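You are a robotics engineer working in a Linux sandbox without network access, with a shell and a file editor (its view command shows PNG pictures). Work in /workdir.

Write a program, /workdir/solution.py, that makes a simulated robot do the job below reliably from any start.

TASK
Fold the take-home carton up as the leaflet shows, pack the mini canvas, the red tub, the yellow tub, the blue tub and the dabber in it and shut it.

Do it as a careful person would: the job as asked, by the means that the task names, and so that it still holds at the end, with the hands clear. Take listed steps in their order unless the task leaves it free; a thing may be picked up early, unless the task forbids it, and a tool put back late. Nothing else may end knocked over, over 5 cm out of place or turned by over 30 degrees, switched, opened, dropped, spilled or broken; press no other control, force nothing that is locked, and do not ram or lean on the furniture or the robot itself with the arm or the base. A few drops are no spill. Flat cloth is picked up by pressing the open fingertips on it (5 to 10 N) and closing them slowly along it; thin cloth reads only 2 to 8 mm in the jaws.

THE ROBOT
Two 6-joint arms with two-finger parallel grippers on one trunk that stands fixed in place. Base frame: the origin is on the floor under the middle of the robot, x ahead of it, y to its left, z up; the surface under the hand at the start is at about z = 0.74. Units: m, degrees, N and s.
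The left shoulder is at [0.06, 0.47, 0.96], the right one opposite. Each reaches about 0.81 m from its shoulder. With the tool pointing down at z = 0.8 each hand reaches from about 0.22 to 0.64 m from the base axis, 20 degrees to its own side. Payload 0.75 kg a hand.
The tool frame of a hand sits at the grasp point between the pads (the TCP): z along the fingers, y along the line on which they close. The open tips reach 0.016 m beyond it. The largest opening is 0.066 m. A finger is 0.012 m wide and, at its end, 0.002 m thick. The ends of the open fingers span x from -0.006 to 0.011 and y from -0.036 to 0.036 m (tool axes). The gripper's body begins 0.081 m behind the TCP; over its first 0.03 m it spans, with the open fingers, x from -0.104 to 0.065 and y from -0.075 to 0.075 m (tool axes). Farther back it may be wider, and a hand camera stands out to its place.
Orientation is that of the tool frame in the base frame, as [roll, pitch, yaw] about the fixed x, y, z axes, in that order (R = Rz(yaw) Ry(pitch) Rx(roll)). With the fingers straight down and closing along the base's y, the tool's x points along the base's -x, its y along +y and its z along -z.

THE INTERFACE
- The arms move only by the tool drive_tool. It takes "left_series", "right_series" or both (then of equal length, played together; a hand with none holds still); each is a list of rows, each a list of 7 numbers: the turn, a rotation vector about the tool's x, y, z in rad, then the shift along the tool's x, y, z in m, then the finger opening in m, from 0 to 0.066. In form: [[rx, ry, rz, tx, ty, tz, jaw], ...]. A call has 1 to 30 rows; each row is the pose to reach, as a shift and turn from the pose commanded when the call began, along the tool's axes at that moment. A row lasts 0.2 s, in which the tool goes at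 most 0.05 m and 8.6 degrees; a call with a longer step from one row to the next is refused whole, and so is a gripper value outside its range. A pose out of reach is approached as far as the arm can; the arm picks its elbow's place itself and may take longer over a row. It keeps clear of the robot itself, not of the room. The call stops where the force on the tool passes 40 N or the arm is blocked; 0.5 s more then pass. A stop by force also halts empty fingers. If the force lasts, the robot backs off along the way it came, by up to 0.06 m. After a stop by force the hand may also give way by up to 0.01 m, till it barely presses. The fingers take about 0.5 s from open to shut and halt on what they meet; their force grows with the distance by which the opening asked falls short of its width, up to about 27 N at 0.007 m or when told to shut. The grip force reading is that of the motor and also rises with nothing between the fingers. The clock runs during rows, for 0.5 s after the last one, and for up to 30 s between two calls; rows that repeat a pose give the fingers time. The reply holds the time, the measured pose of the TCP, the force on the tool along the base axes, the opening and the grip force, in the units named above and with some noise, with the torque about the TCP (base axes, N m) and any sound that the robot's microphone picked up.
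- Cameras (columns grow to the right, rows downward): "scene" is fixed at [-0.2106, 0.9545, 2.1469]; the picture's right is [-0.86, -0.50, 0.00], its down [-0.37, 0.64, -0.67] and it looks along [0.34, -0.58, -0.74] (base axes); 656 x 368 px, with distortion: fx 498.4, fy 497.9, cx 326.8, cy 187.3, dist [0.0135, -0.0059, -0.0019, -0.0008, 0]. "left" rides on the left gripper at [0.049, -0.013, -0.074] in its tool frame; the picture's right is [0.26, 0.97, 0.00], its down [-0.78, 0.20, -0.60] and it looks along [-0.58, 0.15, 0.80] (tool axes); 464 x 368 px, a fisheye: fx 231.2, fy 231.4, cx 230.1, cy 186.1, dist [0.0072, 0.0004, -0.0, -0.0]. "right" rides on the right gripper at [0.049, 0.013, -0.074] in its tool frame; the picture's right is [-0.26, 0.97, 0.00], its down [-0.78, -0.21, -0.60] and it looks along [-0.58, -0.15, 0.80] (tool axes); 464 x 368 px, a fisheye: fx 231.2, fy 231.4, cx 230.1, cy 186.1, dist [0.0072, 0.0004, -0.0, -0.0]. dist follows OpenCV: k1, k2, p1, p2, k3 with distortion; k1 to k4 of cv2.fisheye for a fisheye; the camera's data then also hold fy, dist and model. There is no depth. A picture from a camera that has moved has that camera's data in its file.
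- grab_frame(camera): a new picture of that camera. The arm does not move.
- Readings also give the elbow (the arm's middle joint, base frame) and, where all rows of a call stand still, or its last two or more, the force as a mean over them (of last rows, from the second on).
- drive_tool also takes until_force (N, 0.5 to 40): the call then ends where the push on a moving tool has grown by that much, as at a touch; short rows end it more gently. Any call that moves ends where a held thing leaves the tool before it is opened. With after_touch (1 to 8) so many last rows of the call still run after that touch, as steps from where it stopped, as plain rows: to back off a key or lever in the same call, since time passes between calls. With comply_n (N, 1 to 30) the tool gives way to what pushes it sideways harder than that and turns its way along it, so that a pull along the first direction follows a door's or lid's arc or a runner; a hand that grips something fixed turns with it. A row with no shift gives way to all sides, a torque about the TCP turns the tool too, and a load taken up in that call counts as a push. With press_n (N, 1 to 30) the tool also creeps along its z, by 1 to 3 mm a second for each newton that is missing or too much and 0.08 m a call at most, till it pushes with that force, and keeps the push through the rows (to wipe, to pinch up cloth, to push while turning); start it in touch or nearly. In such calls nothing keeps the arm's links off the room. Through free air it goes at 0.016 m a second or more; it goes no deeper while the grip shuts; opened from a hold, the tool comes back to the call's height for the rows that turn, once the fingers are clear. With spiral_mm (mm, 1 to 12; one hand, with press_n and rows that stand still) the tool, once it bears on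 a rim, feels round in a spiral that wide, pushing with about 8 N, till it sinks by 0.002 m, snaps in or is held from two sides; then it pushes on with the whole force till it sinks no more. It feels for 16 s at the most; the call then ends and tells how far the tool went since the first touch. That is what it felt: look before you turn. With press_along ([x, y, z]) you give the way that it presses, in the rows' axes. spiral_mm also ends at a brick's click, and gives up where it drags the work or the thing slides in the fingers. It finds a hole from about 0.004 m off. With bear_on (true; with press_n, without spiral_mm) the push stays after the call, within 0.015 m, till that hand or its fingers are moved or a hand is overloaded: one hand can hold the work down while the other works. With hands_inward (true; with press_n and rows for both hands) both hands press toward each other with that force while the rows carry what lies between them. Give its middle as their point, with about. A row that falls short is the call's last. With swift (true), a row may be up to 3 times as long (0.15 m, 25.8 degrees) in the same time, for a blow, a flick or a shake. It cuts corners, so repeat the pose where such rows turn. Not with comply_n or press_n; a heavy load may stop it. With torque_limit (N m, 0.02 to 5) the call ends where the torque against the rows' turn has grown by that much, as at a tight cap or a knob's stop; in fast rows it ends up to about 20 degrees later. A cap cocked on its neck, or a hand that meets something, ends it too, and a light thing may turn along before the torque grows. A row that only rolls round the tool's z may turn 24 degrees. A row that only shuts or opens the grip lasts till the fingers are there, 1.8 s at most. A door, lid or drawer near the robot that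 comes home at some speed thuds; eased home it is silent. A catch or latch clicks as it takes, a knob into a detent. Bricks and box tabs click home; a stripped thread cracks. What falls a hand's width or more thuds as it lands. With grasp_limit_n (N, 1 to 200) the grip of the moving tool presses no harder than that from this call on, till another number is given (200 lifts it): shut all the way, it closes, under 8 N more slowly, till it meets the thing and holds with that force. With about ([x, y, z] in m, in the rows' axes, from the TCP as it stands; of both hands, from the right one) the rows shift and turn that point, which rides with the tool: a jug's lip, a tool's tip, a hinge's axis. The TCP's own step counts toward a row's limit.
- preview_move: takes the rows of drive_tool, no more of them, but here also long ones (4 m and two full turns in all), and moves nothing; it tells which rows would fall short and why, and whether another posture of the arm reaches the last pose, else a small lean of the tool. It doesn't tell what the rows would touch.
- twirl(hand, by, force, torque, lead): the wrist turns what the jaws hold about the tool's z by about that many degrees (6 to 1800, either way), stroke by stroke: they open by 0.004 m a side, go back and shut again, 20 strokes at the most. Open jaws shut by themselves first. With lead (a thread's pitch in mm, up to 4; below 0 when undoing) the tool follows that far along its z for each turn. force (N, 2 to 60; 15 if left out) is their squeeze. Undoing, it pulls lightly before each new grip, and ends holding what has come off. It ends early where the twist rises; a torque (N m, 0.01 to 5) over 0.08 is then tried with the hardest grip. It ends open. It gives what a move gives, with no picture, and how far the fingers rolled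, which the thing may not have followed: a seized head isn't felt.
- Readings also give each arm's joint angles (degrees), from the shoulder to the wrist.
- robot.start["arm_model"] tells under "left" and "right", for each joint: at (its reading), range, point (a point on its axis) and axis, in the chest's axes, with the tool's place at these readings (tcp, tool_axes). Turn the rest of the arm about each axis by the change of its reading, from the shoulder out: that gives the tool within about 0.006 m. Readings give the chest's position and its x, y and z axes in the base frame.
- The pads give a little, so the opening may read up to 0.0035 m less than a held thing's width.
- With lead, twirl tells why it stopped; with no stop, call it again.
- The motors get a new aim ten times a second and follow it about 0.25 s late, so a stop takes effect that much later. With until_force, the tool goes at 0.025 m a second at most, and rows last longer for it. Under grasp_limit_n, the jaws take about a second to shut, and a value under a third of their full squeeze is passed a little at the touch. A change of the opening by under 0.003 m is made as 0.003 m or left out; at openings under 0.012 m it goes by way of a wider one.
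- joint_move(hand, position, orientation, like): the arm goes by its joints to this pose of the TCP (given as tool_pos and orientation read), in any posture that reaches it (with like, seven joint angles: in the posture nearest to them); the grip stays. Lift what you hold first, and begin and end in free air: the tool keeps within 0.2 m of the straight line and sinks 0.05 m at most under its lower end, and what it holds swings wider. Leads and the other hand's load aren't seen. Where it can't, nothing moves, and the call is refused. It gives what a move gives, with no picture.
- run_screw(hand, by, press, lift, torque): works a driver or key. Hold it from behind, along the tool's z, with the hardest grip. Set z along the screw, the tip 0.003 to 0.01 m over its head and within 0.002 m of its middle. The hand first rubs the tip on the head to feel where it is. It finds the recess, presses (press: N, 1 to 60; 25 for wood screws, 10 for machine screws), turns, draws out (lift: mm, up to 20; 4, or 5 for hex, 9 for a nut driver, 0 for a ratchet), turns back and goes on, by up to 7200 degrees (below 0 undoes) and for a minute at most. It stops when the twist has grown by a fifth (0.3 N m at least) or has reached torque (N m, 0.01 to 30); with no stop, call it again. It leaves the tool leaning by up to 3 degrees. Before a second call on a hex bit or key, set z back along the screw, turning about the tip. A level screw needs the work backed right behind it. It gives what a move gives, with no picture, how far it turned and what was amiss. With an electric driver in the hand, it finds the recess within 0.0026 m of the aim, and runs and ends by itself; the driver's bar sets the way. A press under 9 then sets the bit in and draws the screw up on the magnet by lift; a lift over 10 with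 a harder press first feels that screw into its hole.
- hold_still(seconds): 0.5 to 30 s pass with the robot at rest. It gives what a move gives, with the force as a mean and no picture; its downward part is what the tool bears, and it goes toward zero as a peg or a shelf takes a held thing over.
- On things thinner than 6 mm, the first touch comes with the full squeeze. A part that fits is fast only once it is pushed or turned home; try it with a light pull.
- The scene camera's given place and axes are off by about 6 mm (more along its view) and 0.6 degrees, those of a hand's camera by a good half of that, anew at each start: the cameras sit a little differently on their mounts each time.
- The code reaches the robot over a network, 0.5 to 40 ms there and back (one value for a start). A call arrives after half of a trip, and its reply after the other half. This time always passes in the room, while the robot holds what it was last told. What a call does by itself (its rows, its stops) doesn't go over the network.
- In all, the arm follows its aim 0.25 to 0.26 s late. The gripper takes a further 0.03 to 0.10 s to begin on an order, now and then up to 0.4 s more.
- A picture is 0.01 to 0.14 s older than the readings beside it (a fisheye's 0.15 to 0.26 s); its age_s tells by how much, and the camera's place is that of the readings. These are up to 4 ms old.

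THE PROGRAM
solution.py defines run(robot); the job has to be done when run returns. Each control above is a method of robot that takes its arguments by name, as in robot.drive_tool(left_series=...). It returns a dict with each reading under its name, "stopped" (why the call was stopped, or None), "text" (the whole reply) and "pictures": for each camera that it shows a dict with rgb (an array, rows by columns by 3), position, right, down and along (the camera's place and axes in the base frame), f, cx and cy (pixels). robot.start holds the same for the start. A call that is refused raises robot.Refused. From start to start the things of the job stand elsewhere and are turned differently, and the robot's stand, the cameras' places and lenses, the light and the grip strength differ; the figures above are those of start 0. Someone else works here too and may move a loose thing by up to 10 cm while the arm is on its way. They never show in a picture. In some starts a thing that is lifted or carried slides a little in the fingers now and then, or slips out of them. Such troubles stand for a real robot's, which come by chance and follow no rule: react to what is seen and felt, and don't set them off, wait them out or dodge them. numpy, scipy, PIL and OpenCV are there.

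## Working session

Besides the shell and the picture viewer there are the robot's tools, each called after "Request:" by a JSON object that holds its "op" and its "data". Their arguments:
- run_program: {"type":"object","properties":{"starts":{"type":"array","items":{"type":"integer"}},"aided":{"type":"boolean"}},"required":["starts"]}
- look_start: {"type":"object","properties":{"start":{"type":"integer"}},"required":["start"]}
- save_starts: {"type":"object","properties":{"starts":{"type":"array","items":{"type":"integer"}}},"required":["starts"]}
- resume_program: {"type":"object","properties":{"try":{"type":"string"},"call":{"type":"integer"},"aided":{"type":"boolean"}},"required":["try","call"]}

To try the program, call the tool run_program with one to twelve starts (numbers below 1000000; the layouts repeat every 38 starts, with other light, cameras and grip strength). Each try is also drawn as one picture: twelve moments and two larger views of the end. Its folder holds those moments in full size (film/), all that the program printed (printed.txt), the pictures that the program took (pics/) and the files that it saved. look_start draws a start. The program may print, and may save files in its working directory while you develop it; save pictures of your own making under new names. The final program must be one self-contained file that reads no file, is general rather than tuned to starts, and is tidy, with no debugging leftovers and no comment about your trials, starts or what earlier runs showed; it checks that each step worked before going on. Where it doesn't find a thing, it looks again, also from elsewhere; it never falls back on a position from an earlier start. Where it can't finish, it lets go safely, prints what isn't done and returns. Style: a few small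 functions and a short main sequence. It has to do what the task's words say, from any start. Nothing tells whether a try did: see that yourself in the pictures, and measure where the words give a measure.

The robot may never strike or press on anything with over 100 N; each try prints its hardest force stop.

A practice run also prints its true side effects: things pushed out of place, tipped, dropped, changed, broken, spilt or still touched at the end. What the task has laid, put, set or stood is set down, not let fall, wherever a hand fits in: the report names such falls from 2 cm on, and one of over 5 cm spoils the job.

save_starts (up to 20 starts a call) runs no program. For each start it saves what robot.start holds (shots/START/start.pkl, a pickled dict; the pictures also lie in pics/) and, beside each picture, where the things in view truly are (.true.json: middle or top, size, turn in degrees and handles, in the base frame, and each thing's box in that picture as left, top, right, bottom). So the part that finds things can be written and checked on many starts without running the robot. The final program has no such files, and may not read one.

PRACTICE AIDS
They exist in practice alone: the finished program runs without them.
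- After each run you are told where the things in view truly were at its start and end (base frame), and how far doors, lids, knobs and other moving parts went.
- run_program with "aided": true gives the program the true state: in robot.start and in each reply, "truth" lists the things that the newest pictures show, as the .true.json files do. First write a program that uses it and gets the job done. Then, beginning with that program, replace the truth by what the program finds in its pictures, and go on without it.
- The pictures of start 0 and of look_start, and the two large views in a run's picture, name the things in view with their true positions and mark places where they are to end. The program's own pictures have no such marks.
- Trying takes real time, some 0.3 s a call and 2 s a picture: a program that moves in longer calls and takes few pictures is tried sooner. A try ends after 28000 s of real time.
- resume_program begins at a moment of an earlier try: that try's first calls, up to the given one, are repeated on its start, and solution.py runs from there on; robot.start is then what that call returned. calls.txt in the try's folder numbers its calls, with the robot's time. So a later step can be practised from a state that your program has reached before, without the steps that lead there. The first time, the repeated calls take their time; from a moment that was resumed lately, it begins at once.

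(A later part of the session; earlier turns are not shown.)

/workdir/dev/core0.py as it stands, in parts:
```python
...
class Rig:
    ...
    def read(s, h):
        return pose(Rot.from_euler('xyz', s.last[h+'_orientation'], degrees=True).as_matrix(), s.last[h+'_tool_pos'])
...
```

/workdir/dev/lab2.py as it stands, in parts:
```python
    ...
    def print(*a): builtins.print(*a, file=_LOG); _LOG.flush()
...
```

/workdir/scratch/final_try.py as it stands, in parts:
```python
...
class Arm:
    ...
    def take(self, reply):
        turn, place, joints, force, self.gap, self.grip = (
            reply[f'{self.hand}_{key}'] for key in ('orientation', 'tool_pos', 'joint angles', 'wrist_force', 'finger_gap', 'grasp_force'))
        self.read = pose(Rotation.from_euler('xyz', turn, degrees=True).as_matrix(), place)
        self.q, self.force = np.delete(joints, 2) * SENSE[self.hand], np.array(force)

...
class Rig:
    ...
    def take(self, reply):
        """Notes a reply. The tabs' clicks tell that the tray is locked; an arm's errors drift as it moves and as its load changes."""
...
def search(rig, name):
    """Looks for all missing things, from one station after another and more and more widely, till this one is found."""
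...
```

View /workdir/scratch/a.png

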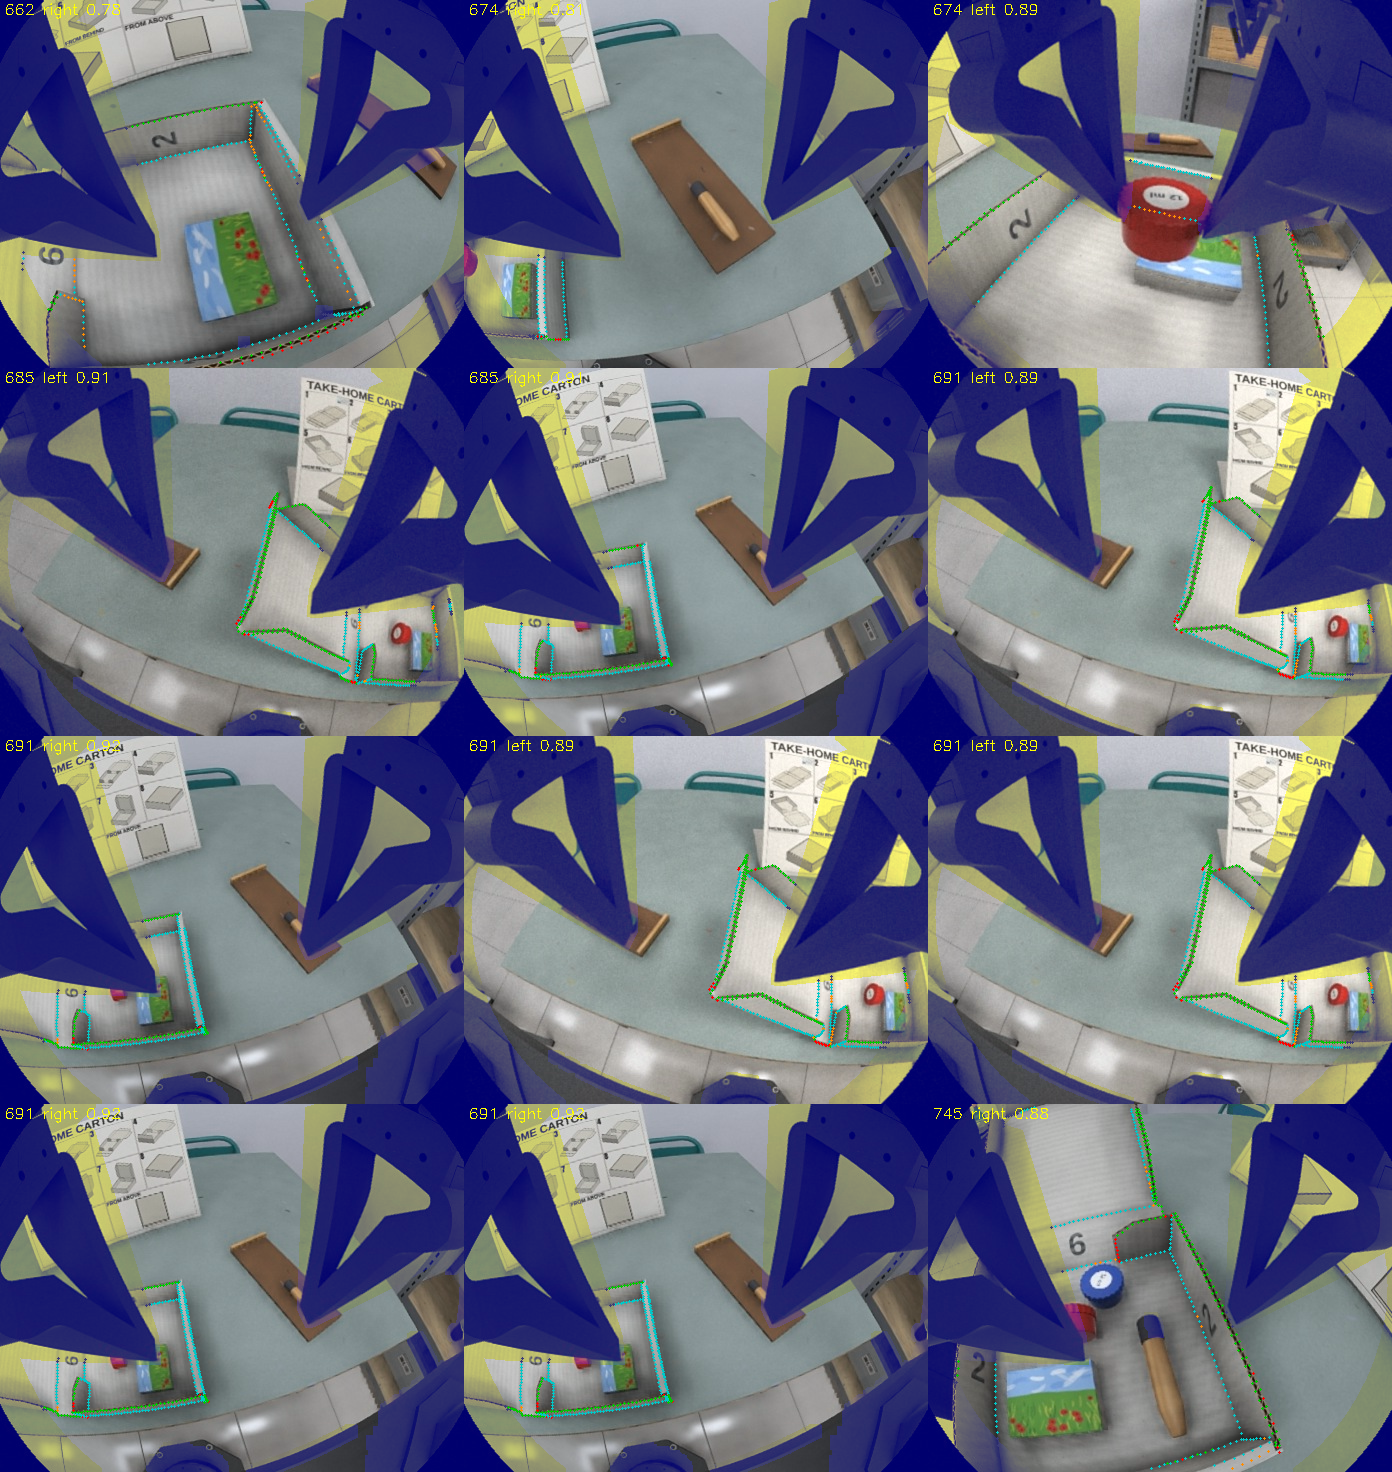

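```bash
cd /workdir; cat > scratch/placed.py <<'E'
import sys,glob,re,numpy as np
NOM=eval(sys.argv[2]) if len(sys.argv)>2 else dict(m=(-30,-38),r=(-10,13),y=(-42,53),b=(22,53),d=(48,-25)); A={}
for run in sys.argv[1].split(','):
  for f in sorted(glob.glob(f'runs/{run}_start*/log.txt'),key=lambda f:int(re.search(r'start(\d+)',f)[1])):
    T=open(f).read(); out=[]
    for m in re.finditer(r' pick (\w+) ?\w* (\w)\w+ lean (\S+) take.*?\n(?:(?! pick ).*\n)*? #(\d+) down \| . \[(.*?)\] e\[(.*?)\] F\[(.*?)\] gap (\S+)/.*\| \[(.*?)\] (\S+) .*\n((?:(?!== mark).*\n)*)',T):
        z=re.search(r'sighted .* (\S+) \[(.*?)\] (\S+) true \[(.*?)\] (\S+)',m[11])
        if not z: out.append('-'); continue
        c=np.array(eval(m[9])); a=np.radians(float(m[10])); p=np.array(eval(z[4]))-c
        q=1000*np.array([p[0]*np.cos(a)+p[1]*np.sin(a),-p[0]*np.sin(a)+p[1]*np.cos(a)])-NOM[m[1][0]]
        A.setdefault((m[1][0]),[]).append(q)
        out.append(f"{m[1][0]}{m[3]}:{q[0]:.0f},{q[1]:.0f} g{float(m[8]):.0f} {z[1][1:]}"+('!' if p[2]>.0135 else ''))
    if out: print(run,re.search(r'start(\d+)',f)[1].ljust(2),*[o.ljust(22) for o in out])
for k,v in A.items(): print(k,np.mean(v,0).round(1),np.std(v,0).round(1))
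E
python3 scratch/placed.py 041,043,045
```

```text
041 9  m0:-1,4 g50 .71        r-27:1,-2 g35 .54      y-15:-6,-1 g35 .49     b-27:-3,3 g35 .53      d0:4,-2 g16 .70       
041 10 m0:-1,-3 g49 .69       r-27:5,7 g35 .54       y0:-6,3 g34 .52        b-15:-1,1 g35 .55      d0:4,-10 g16 .64      
043 0  m0:-0,-0 g50 .64       r-27:3,-16 g35 .47!    y-15:2,8 g34 .33       b15:5,1 g35 .56        d0:-4,7 g16 .43       
043 1  m0:7,14 g50 .70        r-27:-2,8 g34 .51      y0:-1,9 g34 .48        b-15:-0,6 g34 .53      d15:3,5 g16 .60       
043 2  m0:1,-7 g50 .68        r-27:1,-5 g35 .55      y-15:4,-2 g35 .46      b-27:4,3 g35 .52       d0:0,-6 g16 .73       
043 3  m27:-2,7 g50 .66       r-27:-0,5 g35 .56      y-15:3,4 g35 .47       b-27:-1,-3 g35 .56     d0:-5,10 g16 .64      
043 4  m0:-2,3 g49 .68        r-27:-2,-0 g35 .55     y-15:-9,0 g35 .49      b-27:-1,-2 g35 .53     d0:3,-2 g16 .58       
043 5  m0:-6,7 g50 .71        r-27:1,2 g35 .55       y-15:-6,9 g34 .44      b-27:-3,8 g33 .50      d0:-5,3 g16 .59       
043 7  m0:6,3 g50 .65         r-27:0,8 g33 .54       y-15:0,1 g34 .48       b-27:1,0 g35 .52       d0:3,-1 g16 .46       
043 8  m0:-3,-4 g50 .69       r-27:-4,-2 g35 .52     y-15:-11,1 g35 .47     b-27:-4,3 g34 .52      d0:-0,3 g16 .72       
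043 11 m0:8,3 g49 .68         r-27:-4,1 g35 .54      y-15:-2,8 g34 .47      b-27:-1,-5 g35 .54     d0:3,-4 g16 .70       
043 13 m0:-5,3 g50 .65        r-27:-1,-4 g35 .56     y-15:-0,1 g35 .49      b-27:-3,1 g35 .53      d0:-2,-17 g16 .64     
043 16 m0:6,6 g50 .62         r-27:-3,12 g34 .52     y-15:1,-6 g35 .45      b-27:5,0 g35 .52       d0:-0,-8 g16 .69      
045 6  m0:-3,-7 g49 .66       r-27:-4,-4 g35 .56     y-15:2,10 g35 .44      b-27:5,1 g34 .53       d0:-0,0 g16 .60       
045 9  m0:3,6 g49 .70         r15:-3,1 g35 .56       y0:0,-5 g35 .48        b15:0,10 g35 .57       d0:-1,-8 g16 .68      
045 10 m0:1,-3 g49 .69        r-27:1,3 g35 .54       y-15:2,1 g35 .49       b-27:1,-5 g35 .54      d0:-0,-3 g16 .68      
045 12 m0:5,-1 g50 .70        r-27:-3,19 g34 .51     y-15:2,4 g34 .49       b-27:-0,-1 g35 .55     d0:-3,3 g16 .62       
045 14 m0:3,-4 g50 .67        r-27:-6,16 g34 .49     y-15:-2,-8 g34 .50     b-27:-5,0 g34 .52      d0:-4,-2 g16 .67      
045 15 m0:-2,8 g49 .69        -                      y0:-0,4 g33 .51        b15:-3,5 g34 .56       d0:0,-1 g16 .65       
045 17 m0:-5,7 g50 .70        r-27:-0,-2 g35 .57     y-15:2,2 g35 .48       b-27:-8,0 g35 .55      d0:-4,7 g16 .64       
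045 18 m0:-4,1 g49 .63        r-27:4,10 g34 .52      y0:-1,4 g33 .50        b-15:0,-0 g35 .54      d0:-1,6 g16 .66       
045 19 m0:-1,9 g49 .68        r15:3,-0 g34 .58!      y0:-3,-1 g35 .43       b15:4,5 g35 .56        d0:2,-4 g16 .67       
045 39 m0:1,4 g50 .68         r-27:-0,9 g34 .53      y-15:-2,7 g34 .47      b-15:-3,5 g34 .53      d0:-2,-1 g16 .74      
045 49 m0:-4,-2 g50 .67       r-27:2,6 g35 .55       y-15:0,5 g34 .46       b-27:-1,3 g35 .53      d0:0,-8 g16 .71       
m [0.  2.2] [3.9 5.3]
r [-0.5  3.1] [2.8 7.5]
y [-1.3  2.4] [3.8 4.7]
b [-0.5  1.6] [3.3 3.6]
d [-0.4 -1.4] [2.7 6.1]
```

```bash
cd /workdir && wc -l src/*.py && cat src/09_fold.py
```

```text
   65 src/01_geo.py
   64 src/02_kin.py
   92 src/03_model.py
   92 src/04_view.py
  136 src/05_track.py
   92 src/06_find.py
  259 src/07_rig.py
  173 src/08_plan.py
  480 src/09_fold.py
  139 src/10_pack.py
  209 src/11_job.py
 1801 total
# ---------------------------------------------------------------- Folding
# Each action first plans and yields its score; only if it is taken further does it move the arms. Before it touches the
# carton it tells the rig which crease angles it may leave behind.

CREASE_MOMENT = 170.
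OVERBEND = dict(side=149, front=141, wing=172, flap=114)


def moment(angle, rest):
    """What it takes, in N mm, to hold a crease at an angle."""
    return CREASE_MOMENT * np.clip((angle - rest) / (14 + max(rest, 0) / 1.5), 0, 1)


def span(name):
    return SPAN[name.rstrip('LR')]


def expect(rig, name, *angles, **others):
    rig.outcomes = [{name: angle, **others} for angle in angles]


def moved(move, row, push=STILL):
    return move @ row[0], row[1], move[:3, :3] @ row[2] + push


def swung(rig, name, row, angle):
    """A row carried round a crease that lies on the table."""
    carton = rig.belief.carton()
    point, turn = apply(carton, PANELS[name][1]), rot(carton[:3, :3] @ PANELS[name][2], angle)
    return moved(pose(turn, point - turn @ point), row)


def grip_row(st, radius, gap=0., clear=0.):
    """The fingers on both faces of a standing flap."""
    angle = st.rig.angle(st.name)
    p = (radius + clear) * way(angle)
    return st.row(0, p.real, p.imag - 1.4, gap, angle - 90)


def slide(rig, target):
    """Puts a fingertip into two opposite notches of the flat blank, and takes it over the table between them."""
    notches = {'left': ('back', -104, 54.5, 8.5, 17), 'right': ('front', 94.6, 57.7, 13, 9)}

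    def row(st, out, height, force=0.):
        _, along, seat, dx, dy = notches[st.hand]
        k = st.along / along
        return st.row(0, seat + out * dx, height, 0, y=k * out * dy, push=-force * np.array([0.84, 0.54 * k, 1]))

    def stance(hand, k, beside=()):
        def path(st): return [moved(m, row(st, 0.5, 0)) for m in (np.eye(4), target @ inv(rig.belief.carton()))]
        st = choose(rig, hand, notches[hand][0], path, [k * notches[hand][1]], (0, -12, -24, -34), (-30, -15, 0, 15, 30), 0.08, beside)
        before, after = (apply(T, TIP)[0] - rig.near_edge for T, _, _ in path(st))
        st.score -= 30 * (before < 0.01 and after > max(-0.01, before))
        return st, path(st)

    pairs = [(right, stance('left', k, rows)[0]) for k in (1, -1) for right, rows in [stance('right', k)]]
    both = max(pairs, key=lambda pair: min(st.score for st in pair))
    yield min(st.score for st in both) if max(rig.belief.angles().values()) < 25 else -np.inf
    approach(rig, {st: (row(st, 1, 0), 50) for st in both})
    rig.enter({st.hand: row(st, 1, 10) for st in both}, 0.003)
    rig.outcomes = [{}]
    rig.drive({st.hand: [row(st, 1, -2.8, 0.5), row(st, 0.5, -2.8, 1.5), row(st, 0, -2.8, 2)] for st in both})
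    move = target @ inv(rig.belief.carton())
    drag = {hand: unit((move @ rig.wanted(hand) - rig.wanted(hand))[:3, 3]) for hand in HANDS}
    rig.drive({st.hand: [moved(move, row(st, 0, -2.8, 2), drag[st.hand])] for st in both}, 0.012, 2.5)
    rig.belief = rig.belief.placed(target)
    rig.drive({st.hand: [moved(move, row(st, *at)) for at in ((0.25, -1), (0.7, 4), (0.7, 15))] for st in both})


def carry(rig, target):
    """Takes the carton by a standing side and draws it over the table."""
    def path(st):
        move, held = target @ inv(rig.belief.carton()), grip_row(st, 26)
        over = [moved(raised(m, 3), held) for m in (np.eye(4), move)] + [moved(move, held)]
        return [grip_row(st, 26, 30)], [held] * 2, over, [moved(move, grip_row(st, 26, 30, clear)) for clear in (0, 40)]

    st = max((choose(rig, hand, name, lambda st: sum(path(st), []), [along], cost=0.05) for name in ('sideL', 'sideR') if rig.angle(name) > 55
              for hand, along in (('right', 20), ('left', 45))), key=lambda st: st.score)
    yield st.score
    approach(rig, {st: (path(st)[0][0], 40)})
    first, grip, over, off = path(st)
    st.enter(first[0])
    rig.outcomes = [{}]
    rig.drive({st.hand: grip}, grasp_limit_n=16)
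    rig.drive({st.hand: over}, 0.015, 3)
    rig.belief = rig.belief.placed(target)
    rig.drive({st.hand: off})


def free_edge(rig, name):
    """How far a flap's free edge is from its crease, and at what angle. The front wall's is that of its lip."""
    parts = ('front', 'top', 'inner') if name == 'front' else (name,)
    edge = sum(span(part) * way(rig.angle(*parts[:k + 1])) for k, part in enumerate(parts))
    return abs(edge), np.angle(edge, deg=True)


def edge_row(st, angle, overlap=0., inward=0., up=0., down=0., back=0., lift=0.):
    """The outer finger against a flap's cut edge, with the tip by overlap below it. inward and up push in the flap's axes."""
    edge = (free_edge(st.rig, st.name)[0] - 1.4j) * way(max(0, angle))
    push = (-inward + 1j * up) * way(angle) - 1j * down
    x = edge.real + back + overlap * np.tan(np.radians(max(-12, angle - 90)))
    return st.row(1, x, edge.imag - 1.4 - overlap + lift, 62, push=np.array([push.real, 0, push.imag]))


def swing_up(team, name, top, strength):
    """Sets the fingertip against a flap's edge, as far under it as the table allows, and takes it up. The soft arm lags behind,
    so it lifts the harder the more it lags. Tells whether the edge has stayed on the finger."""
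    st, (length, start) = team.worker, np.maximum(free_edge(team.rig, name), 0)
    height = length * sind(start)

    def at(angle, inward=1., up=0., **place):
        inward *= strength * np.interp(angle, [8, 25, 45, 70, 90], [10, 8, 5.5, 2, 0] if top > 45 else [11, 11, 10, 9, 9]) * (48 / length) ** 0.5
        return edge_row(st, angle, np.interp(angle, [48, 85], [min(13, height), 13]), inward, up + moment(angle, start) / length, **place)

    st.enter(at(start, 0, back=5, lift=4))
    down = 3.5 * (height < 8)
    team.work([at(start, 0, down=share * down, back=back) for share, back in ((0.5, 4), (1, 3))])
    team.work([at(start, inward, down=down, back=back) for inward, back in ((0, -1), (0.7, 0), (1, 0), (1, 0))], tag='edge')
    slowly = (0.3, 0.6, 1, 1.4, 1.9, 2.5, 3.3, 4.5, 6, 8, 11, 14, 17) if top < 45 else (0.5, 1.5, 3, 5, 8) if down else (1, 4, 8)
    team.work([at(start, down=share * down) for share in (0.65, 0.3, 0) if down] + [at(start + more) for more in slowly], tag='up')
    angle, up = start + slowly[-1], 0.
    for _ in range(12):
        miss = team.miss() / way(angle)
        if angle >= top and miss.imag < 5 or miss.real > 16:
            break
        up = np.clip(up + 0.25 * miss.imag, -2, 5)
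        *_, angle = angles = np.linspace(angle, min(top, angle + np.clip(17 - 40 * miss.imag / length, 3, 20)), 4 if top > 45 else 6)[1:]
        team.work([at(angle, up=up) for angle in angles], tag=f'up {angle:.0f} {up:.1f}')
    return miss.real <= 16


def lift(rig, name, hand, alongs, hold):
    """Stands a flap up with a fingertip. A flat one is first raised by friction on its cut edge, so that it stays off the table."""
    team = Team(rig, hand, name, lambda st: [edge_row(st, angle, angle / 8, 6 * cosd(angle)) for angle in (0, 45, 98)], alongs, hold,
                tilts=(-7,), leans=(-16, -8, 0, 8, 16), cost=0.6)
    yield min(team.score, next(lay(rig, name, hand, alongs, hold))) if name == 'sideR' else team.score
    st = team.worker
    team.begin(edge_row(st, 0, back=5, lift=5), reading=28)
    for strength in (1, 1.1, 1.2):
        st.enter(edge_row(st, 0, back=8, lift=7))
        st.look(guesses=rig.outcomes or [{}], shift=0.004)
        length, start = free_edge(rig, name)
        top = 98 if length * sind(start) > 3.5 else 42
        expect(rig, name, max(start, 1), 10, 20, *[32, 45, 58] * (top > 45))
        if swing_up(team, name, top, strength * (1, 1.05, 0.85)[rig.tried['lift'] % 3]) and top > 45:
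            rig.wait(1.5)
            return team.work([st.row(1, 12, length - 6, 62), st.row(1, length / 2, length + 14, 62), st.row(1, length + 8, length + 10, 62)])
        team.work([edge_row(st, 30, 0, 5), edge_row(st, 22, back=5), edge_row(st, 18, back=16)])


def lay(rig, name, hand, alongs, hold):
    """Presses a raised flap over with the back of the shut fingers, so far that it springs back to where it is wanted."""
    length, top = span(name), OVERBEND[name.rstrip('LR')] + 3 * (name == 'flap') * min(3, rig.tried['lay'])

    def path(st, start):
        def at(angle, load=1., back=0., lift=0.):
            tilt = np.clip((angle - 80) / 2, max(st.tilt, -12), 18)
            face = max(angle, 112 + tilt)
            p = (length - 1.4j) * way(angle) - np.interp(angle, [90, 130], [17, 9]) * way(face) + 2.2 * sind(face)
            force = load * moment(angle, start) / length / cosd(face - angle) * np.interp(angle, [125, 135], [1, 1.25])
            return st.row(-1, p.real + back, p.imag - 1.4 + lift, 0, tilt - st.tilt, force * np.array([-sind(face), 0, cosd(face)]))
        return at(start, 0, 8), [at(angle) for angle in (*steps(start, top, 11), top)], [at(0.8 * top, 0.4), at(0.58 * top, 0), at(0.52 * top, 0, 6, 25)]

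    team = Team(rig, hand, name, lambda st: path(st, 50)[1], alongs, hold, tilts=(-10, 0))
    yield team.score
    team.begin(path(team.worker, rig.angle(name))[0])
    first, over, back = path(team.worker, rig.angle(name))
    team.worker.enter(first)
    ears = {ear + name[-1]: -13 for ear in ('fear', 'bear') if name.startswith('side')}
    expect(rig, name, 8, 45, 63, 83, 96, **ears)
    team.work(over, 4, tag='lay')
    rig.wait(1 if name.startswith('wing') and not rig.tried['lay'] else 3.5)
    team.work(back)


def fold_ear(rig, name, hand, height=21):
    """The inner finger walks an ear round its crease. A back ear is then squeezed against its side wall, to clear the back wall's way;
    a front ear is left to spring against the front wall."""
    side, squeezes = 'side' + name[-1], 4 * (name.startswith('bear') or rig.tried['fold_ear'] > 1 and rig.angle(name) > 30)
    along = 93.3 if name.startswith('bear') else -93.3
    on = Y * np.sign(along) * (1 if name[-1] == 'R' else -1)

    def path(st):
        wall, start = rig.angle(side), rig.angle(name)
        up, out = np.array([cosd(wall), 0, sind(wall)]), np.array([sind(wall), 0, -cosd(wall)])

        def at(angle, load=1., lift=0.):
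            radius, face = np.interp(angle, [0, 70, 130], [47, 39, 37]), cosd(angle) * out + sind(angle) * on
            p = (height + lift) * up + radius * (cosd(angle) * on - sind(angle) * out) + face * (1.4 + st.bulge(-1, -face, 44 - height))
            force = -load * 0.3 * moment(angle, start) / radius * (face if angle < 95 else 1.3 * on)
            return st.row(-1, p[0], p[2] - 1.4, np.clip(4 - p @ out + np.interp(angle, [70, 110], [15, 0]), 12, 66), push=force, y=p[1])

        inside = height * up - 5 * out
        pinch = [st.row(-1, inside[0], inside[2] - 1.4, 7, y=-31 * on[1], jaw=0)] * 2 if squeezes else []
        return [at(start - 14, 0)] + [at(angle) for angle in steps(start, 135, 13)], pinch, [at(135, 0.7), at(110, 0.3), at(68, 0), at(62, 0, 35)]

    def prop(st): return 1.4 + st.bulge(1, X, 46 / cosd(st.lean)) - 47 * cosd(84)

    team = Team(rig, hand, side, lambda st: sum(path(st)[:2], []), [along], (side, [-k * along for k in (0.6, 0.35, 0.8)], prop), (0, -15, 12),
                tilts=(-15, -8, 0), leans=(-42, *LEANS, 42))
    yield team.score
    team.begin(path(team.worker)[0][0])
    around, pinch, back = path(team.worker)
    team.worker.enter(around[0])
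    rig.state('enter', hand) #dev
    expect(rig, name, -8, 20, 45, 68, 88, **{side: rig.angle(side)})
    team.work(around[1:], 6, tag=name)
    for _ in range(squeezes):
        team.work(pinch, grasp_limit_n=16, tag='pinch')
        if team.arm.gap < 0.002 or team.arm.grip > 12:
            break
    rig.wait(1.5)
    team.work(back)


def crease_lip(rig):
    """Takes the lip of the half raised front wall by its faces, pushes the wall down on the table by it and bends it over."""
    def path(st):
        def at(wall, lip, gap=0., clear=0., down=0., tilt=None):
            p = (SPAN['front'] - 2) * way(wall) + clear * way(wall + lip)
            return st.row(0, p.real, p.imag - 1.4, gap, (wall + lip - 90 if tilt is None else tilt) - st.tilt, -down * Z)
        wall, lip, end = rig.angle('front'), rig.angle('top', 'inner'), st.tilt + 90
        first = max(wall + lip, 60)
        around = [at(wall, lip, 50, clear, tilt=first - 90) for clear in (64, 0)]
        bend = [at(angle, first - angle, down=4) for angle in np.linspace(wall, 8, 5)] + [at(7, angle - 7, down=5) for angle in np.linspace(first, end, 5)]
        return (around, [at(wall, lip, tilt=first - 90)] * 2, bend,
                [at(8, 0.7 * end, down=4)] + [at(32, 0.52 * end, *off) for off in ((0, 0), (44, 0), (44, 58))])

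    st = max((choose(rig, hand, 'front', lambda st: sum(path(st), []), [0], (26, 18), (0, -8, 8, -18, 18)) for hand in HANDS), key=lambda st: st.score)
    yield st.score
    approach(rig, {st: (path(st)[0][0], 10)})
    (over, first), grip, bend, off = path(st)
    st.enter(over)
    st.enter(first)
    rig.outcomes = [dict(front=front, top=top, inner=inner) for front, top, inner in ((16, 52, 2), (16, 28, 2), (16, 75, 2), (38, 52, 2), (40, 5, 2))]
    rig.drive({st.hand: grip}, grasp_limit_n=14)
    rig.state('grip', st.hand) #dev
    rig.drive({st.hand: bend[:5]})
    rig.state('down', st.hand) #dev
    rig.drive({st.hand: bend[5:]})
    rig.state('bend', st.hand) #dev
    rig.wait(3)
    rig.drive({st.hand: off})


def raised_row(row, mm):
    return raised(row[0], mm), *row[1:]


def lip_row(st, wall, lip, overlap, tilt, gap, inward=0., down=0., back=0.):
    """The inner fingertip on the outside of what hangs on a wall (the front's lip or the lid), by overlap short of its end.
    The outer one stands by gap behind the wall; with no gap the fingers are shut."""
    top, length = (SPAN['top'], SPAN['inner']) if st.name == 'front' else (0, SPAN['lid'])
    edge, slope = SPAN[st.name] * way(wall) + top * way(wall + lip / 2) + (length - 1.4j) * way(wall + lip), max(wall + lip, 112 + tilt)
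    p = edge - min(overlap, (edge.imag - 2) / max(sind(slope), 0.01)) * way(slope) + back
    gap = 0 if gap is None else np.clip(gap + (1.4 + (p * way(-wall)).imag) / sind(wall - tilt), 0, 64)
    return st.row(-1, p.real, p.imag - 1.4, gap, tilt, np.array([-inward, 0, -down]))


# Arguments of lip_row: wall, lip, overlap, tilt, gap, inward, down.
RAISE = [(30, 20, 22, -45, None, 0.5, 0), (55, 12, 22, -45, None, 0.5, 0), (72, 10, 30, -48, None, 0.5, 0), (78, 10, 100, -50, None, 1, 0),
         (80, 10, 158, -50, None, 2, 0), (89, 10, 162, -50, None, 3, 0)]
AJAR = 66
TRAY = dict.fromkeys(('sideL', 'sideR', 'fearL', 'fearR', 'front', 'top', 'inner'), 90)
CLOSED = dict.fromkeys(('bearL', 'bearR', 'back', 'lid', 'wingL', 'wingR', 'flap'), 90)


def wall_row(st, angle, load=1., back=0.):
    """The shut fingers behind the top of the front wall."""
    top = (SPAN['front'] - 1.4j) * way(angle)
    p = top - min(11, top.imag - 2) * way(max(angle, 66)) + back
    force = load * moment(angle, st.rig.angle('front')) / 42 * 1j * way(max(angle, 55))
    return st.row(-1, p.real, p.imag - 1.4, 0, -46, np.array([force.real, 0, force.imag]))


def roll_row(st, wall, lip, gap=0, jam=0., press=0., load=1., back=0., nearer=0.):
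    overlap, tilt, inward, down = (np.interp(wall + lip, [100, 148, 170, 197, 215], column)
                                   for column in ([19, 19, 21, 25, 17], [-44, -56, -42, -18, -6], [1, 3, 0, 0, 1], [0, 1.5, 4, 7, 6]))
    return lip_row(st, wall, lip, overlap + nearer, tilt, gap, load * max(jam, inward), load * down + press, back)


def roll_path(st, nearer=0.):
    """The inner finger turns the lip over and presses the ears down with it, which stands the sides up. The outer one jams them
    with the wall, so that the lip can let the ears spring back. Then the inner one rolls the lip down and hooks its edge."""
    wall, lip = max(32, st.rig.angle('front')), st.rig.angle('top', 'inner')
    hook = [st.row(-1, -29.6, z, 31, push=np.array([-1, 0, -down]), jaw=30) for z, down in ((20, 6), (10, 6), (1, 4), (0, 3))]
    if lip > 135:
        return [st.row(-1, -38, z, 50) for z in (60, 28)], [], hook
    turn = [roll_row(st, wall, lip, 30, load=0, back=back) for back in (-12j * way(wall + lip), 0)]
    turn += [roll_row(st, angle, lip + more, gap) for angle, more, gap in ((58, 8, 26), (68, 14, 18), (76, 16, 9), (80, 19, 2)) if angle > wall]
    seat = [roll_row(st, angle, lip, 0, jam, press, nearer=nearer) for angle, lip, jam, press in
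            ((82, 86, 0, 0), (83, 99, 0, 2), (84, 107, 0, 4), (87, 108, 2, 4), (90, 106, 8, 4), (90, 102, 9, 2))]
    seat += [roll_row(st, 90, lip, 0, jam) for lip, jam in ((84, 10), (64, 10), (64, 10), (80, 9), (95, 6), (112, 3))]
    return turn, seat, [roll_row(st, 90, 125)] + hook


def roll_front(rig):
    """Stands the front wall up, rolls it over the ears and squeezes it till its tabs click into their slots."""
    team = Team(rig, 'right', 'front', lambda st: sum(roll_path(st), []), [0], ('front', [0, -20, 20, -40, 40], 150), later=TRAY, leans=(-18, -8, 0, 8))
    yield team.score
    st, arm = team.worker, team.arm
    def astride(z, gap, down=0.): return st.row(0, -3.4, z, gap, push=-down * Z)

    def squeeze(jaw):
        team.work([st.row(1, 1.4, 0, max(9.6, arm.gap * 1000 - 3), push=-2 * Z, jaw=jaw)] * 2, grasp_limit_n=200, tag=f'jaw {jaw:.1f}')
        return arm.gap * 1000

    team.begin(roll_path(st)[0][0])
    for more in (0, 6):
        wall, lip = rig.angle('front'), dict(top=rig.angle('top'), inner=rig.angle('inner'))
        if wall < 32 - more / 2:
            rig.drive({st.hand: [raised_row(wall_row(st, wall, 0, 45), mm) for mm in (85, 30)]})
            st.enter(wall_row(st, wall, 0, 14))
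            expect(rig, 'front', 16, 30, 44, **lip)
            team.work([wall_row(st, angle) for angle in (*steps(wall, 90 + more, 10), 90 + more)], 4, tag='wall')
            rig.wait(2.5)
            team.work([wall_row(st, 60, 0), wall_row(st, 45, 0, 15), raised_row(wall_row(st, 45, 0, 20), 50)])
            st.look(guesses=rig.outcomes, shift=0.005)
    (first, *turn), seat, hook = roll_path(st)
    st.enter(first)
    rig.outcomes = [dict(zip(('front', 'top', 'inner'), angles)) for angles in ((80, 78, 65), (60, 70, 28), (54, 60, 5), (35, 35, 2), (12, 25, 0))]
    team.work(turn, 2, tag='over')
    for _ in range(3):
        team.work(seat, 2, tag='over')
        if team.miss().imag > -6 or not seat:
            break
        seat = roll_path(st, 9)[1]
    team.work(hook, 2, tag='over')
    team.work([st.row(1, 1.4, 0, jaw, push=-2 * Z) for jaw in (25, 20, 16)], tag='pinch')
    while arm.gap > 0.0091 and arm.jaw > 0.002:
        squeeze(arm.jaw * 1000 - 3.1)
    if 7 < min(squeeze(jaw) for jaw in min(8.6, arm.gap * 1000) + np.array([0.4, -2.8, 0.4])) < 10.5:
        rig.outcomes.append(TRAY)
        rig.tried['squeezed'] += 1
    team.work([astride(0, 14, 2), astride(0, 24, 2), astride(4, 24), astride(50, 30), astride(85, 66)], tag='up')
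    if rig.locked:
        return
    st.look(guesses=rig.outcomes, shift=0.005)
    if rig.angle('front', 'top', 'inner') > 250:
        st.enter(astride(58, 0))
        team.work([astride(49, 0, 4)])
        bear(rig, st.hand, 30)
        team.work([astride(50, 0), astride(60, 0)])


def lift_lid(rig, top=56):
    """Takes the lid's flap and lifts the lid by it, pulling it straight, so that it stays off the table."""
    def path(st):
        grip = grip_row(st, 20)
        up = [swung(rig, 'back', (*grip[:2], 2.5 * st.frame[:3, 0]), angle) for angle in (*np.linspace(4, top, 9), 0.7 * top, 0.4 * top)]
        return [grip_row(st, 20, 30, 45), grip_row(st, 20, 30)], [grip] * 2, up, [swung(rig, 'back', grip_row(st, 20, 34, clear), 0.4 * top) for clear in (0, 0, 50)]

    team = Team(rig, 'left', 'flap', lambda st: sum(path(st), []), [0], ('sideL', [-30, -10], 91))
    yield team.score
    team.begin(path(team.worker)[0][0], 10, 18)
    around, grip, up, off = path(team.worker)
    for row in around:
        team.worker.enter(row)
    rig.outcomes = [dict(back=back, lid=lid, flap=rig.angle('flap')) for back, lid in ((0, 0), (10, -2), (5, 12), (20, 0))]
    team.work(grip, grasp_limit_n=12, tag='grip')
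    team.work(up, tag='lid')
    team.work(off)


def lid_path(st):
    """The shut fingers get under the lid's end, slide down to its crease as it rises, and press the back wall against its ears."""
    wall, lid = st.rig.angle('back'), st.rig.angle('lid')
    behind_flap = 18 + SPAN['flap'] * max(0, cosd(wall + lid + st.rig.angle('flap')))
    rows = [lip_row(st, wall, lid, 22, -45, None, back=back) for back in (behind_flap, 0)]
    return rows + [lip_row(st, *row) for row in RAISE if row[0] + row[1] > wall + lid + 2]


def raise_back(rig):
    """Stands the back wall up against its ears, and lets it come back as far as it will."""
    team = Team(rig, 'left', 'back', lid_path, [0], ('sideL', [-30, -10], 91), later=dict(back=90, lid=30), leans=(0, *LEANS))
    yield team.score
    st = team.worker
    team.begin(lid_path(st)[0], 50, 18)
    first, *rows = lid_path(st)
    st.enter(first)
    rig.outcomes = [dict(back=back, lid=lid) for back, lid in ((46, 2), (35, 18), (36, 0), (20, 15), (8, 35), (10, 0))]
    team.work(rows, 3, tag='raise')
    rig.wait(2.5)
    team.work([lip_row(st, *at, -45, None) for at in ((80, 8, 150), (72, 8, 80), (55, 6, 40))] + [st.row(-1, 190, 170, 0, -45), st.row(-1, 190, 240, 0, -35)])


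def lid_row(st, lid, down=0., inward=0., clear=0., gap=64, wall=90):
    """The inner fingertip on the lid, and the outer one behind the back wall."""
    p = 46.6 * way(wall) + (np.interp(lid, [AJAR, 90], [54, 50]) - 1.4j) * way(wall + lid) + clear * (1 + 1j)
    return st.row(-1, p.real, p.imag, gap, np.interp(lid, [38, AJAR], [-45, -37]), np.array([-inward, 0, -down]))


def swing_path(st):
    """Brings the lid over till it is ajar, with the fingers astride its crease. Only a lid that already stands up leaves them room
    to be open from the start."""
    wall, lid = st.rig.angle('back'), max(38, st.rig.angle('lid'))
    if st.rig.angle('back', 'lid') > 84:
        rows = [lid_row(st, st.rig.angle('lid'), clear=24, wall=wall)]
        rows += [lid_row(st, lid, inward - 1, inward, wall=angle) for angle, inward in np.linspace((wall, 1), (90, 3), 5)]
    else:
        rows = lid_path(st) + [lip_row(st, 90, lid - 8, 145, -46, None, 2.5, 1)] + [lid_row(st, lid, 2.5, 2, gap=gap) for gap in (0, 64)]
    return rows + [lid_row(st, angle, 3, 1.5) for angle in np.linspace(lid, AJAR, 4)[1:]]


def before_wall(st, x, z=38, gap=0):
    return st.row(1, x, z, gap, -45)


def watching(st):
    """A row from which the hand's camera sees the whole front of the carton."""
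    T, jaw, push = before_wall(st, 70, 90, 66)
    return shifted(T, 0.05 * T[:3, 0]), jaw, push


def tuck_row(st, lid, flap, radius=30, push=0., down=0.):
    """The back of the shut fingers on the outside of the lid's flap."""
    p = SPAN['lid'] * way(90 - lid) - 193 + 46.6j + (radius + 3.5j) * way(90 - lid - flap)
    return st.row(1, p.real, p.imag, 0, -34, np.array([-push, 0, -down]))


def tuck(rig, front, back):
    """The right hand presses the flap in and takes it down behind the front wall, while the left one backs the carton."""
    lid, rest = rig.angle('back', 'lid') - 90, rig.angle('flap')
    front.enter(tuck_row(front, lid, rest - 22, 32))
    rig.state('first', 'right', 'left') #dev
    rig.drive({'right': [tuck_row(front, lid, *at) for at in ((rest, 32), (85, 37, 2.5), (102, 41, 4))]}, 0.012)
    rig.state('tuck', 'right', 'left', both=1) #dev
    for part in ([(max(lid, 73), 114, 36, 7, 0.5)], [(78, 112, 32, 7.5, 1), (81, 109, 30, 7.5, 2), (82, 108, 30, 6, 3)]):
        rig.arm['right'].catch_up(0.5, 1)
        rig.drive({'right': [tuck_row(front, *at) for at in part], 'left': [lid_row(back, AJAR + at[0] - lid, 3 + at[4], at[3]) for at in part]}, 0.012)
        rig.state('tuck', 'right', 'left', both=1) #dev
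        if (rig.tool('right') - rig.wanted('right'))[2, 3] > 0.009:
            raise Upset('the flap has met the top of the front wall')
        rig.arm['left'].catch_up(0.5, 1)
    rig.outcomes += [CLOSED, dict(back=88, lid=82, flap=rest)]
    rig.drive({'right': [tuck_row(front, 82, 104, 30, 3, 3)] * 2, 'left': [lid_row(back, 86, 9, 3)] * 2})
    rig.state('tuck', 'right', 'left', both=1) #dev
    rig.drive({'right': [before_wall(front, -7, 52), before_wall(front, 10, 62), watching(front)], 'left': [lid_row(back, 84, 5, push) for push in (3, 1, 0)]})
    rig.state('in', 'right', 'left') #dev


def shut(rig, _):
    """The left hand swings the lid over, while the right one backs the carton; the flap is tucked in, and the lid pressed home.
    The flap springs against the front wall, and that keeps the lid shut."""
    def look(*guesses):
        rig.belief = rig.belief.guessing(dict(back=89), 1).guessing(dict(flap=rest), 3)
        rig.check(*HANDS, guesses=guesses, shift=0.004)
        for st in (front, back):
            st.locate(rig.belief.frames())

    leans = (0, -8, 8, -18, 18)
    front = choose(rig, 'right', 'front', lambda st: [before_wall(st, 2), watching(st), tuck_row(st, AJAR, 50), tuck_row(st, 83, 108, push=9)], [0], leans=leans)
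    back = choose(rig, 'left', 'back', lambda st: swing_path(st) + [lid_row(st, 90, 10)], [0], leans=leans, later=CLOSED)
    yield min(front.score, back.score)
    approach(rig, {front: (before_wall(front, 8), 40), back: (swing_path(back)[0], 50)})
    (first, *rows), rest = swing_path(back), rig.angle('flap')
    rig.enter({'right': before_wall(front, 8), 'left': first})
    front.enter(before_wall(front, 2.5))
    rig.outcomes = [dict(back=wall, lid=lid, flap=rest) for wall, lid in ((72, 70), (52, 52), (48, 35), (44, 12))]
    for k in range(0, len(rows), 3):
        rig.drive({'left': rows[k:k + 3]})
        rig.state('swing', 'left', 'right') #dev
        if (rig.tool('left') - rig.wanted('left'))[2, 3] > 0.012:
            rig.drive({'left': [lid_row(back, 40, clear=clear) for clear in (0, 10, 40)]})
            raise Upset('the lid is blocked')
        rig.arm['left'].catch_up(0.4, 1)
    rig.drive({'right': [before_wall(front, 25), watching(front)], 'left': [lid_row(back, AJAR, down) for down in (3.5, 0.5)]})
    look(*(dict(lid=AJAR + more) for more in (-14, -7, 0, 7, 15)))
    mark(rig, 'ajar') #dev
    if 48 < rig.angle('lid') < 77:
        tuck(rig, front, back)
        look(dict(lid=85, flap=92), dict(lid=77, flap=85), dict(lid=80, flap=50))
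    if rig.angle('lid', 'flap') > 160:
        rig.drive({'left': [lid_row(back, 90, 6), lid_row(back, 90, 10)]})
        rig.state('home', 'left') #dev
        rig.wait(5)
    rig.drive({'left': [lid_row(back, min(88, rig.angle('lid')), clear=clear) for clear in (3, 15, 45)]})
    rig.state('off', 'left') #dev
```

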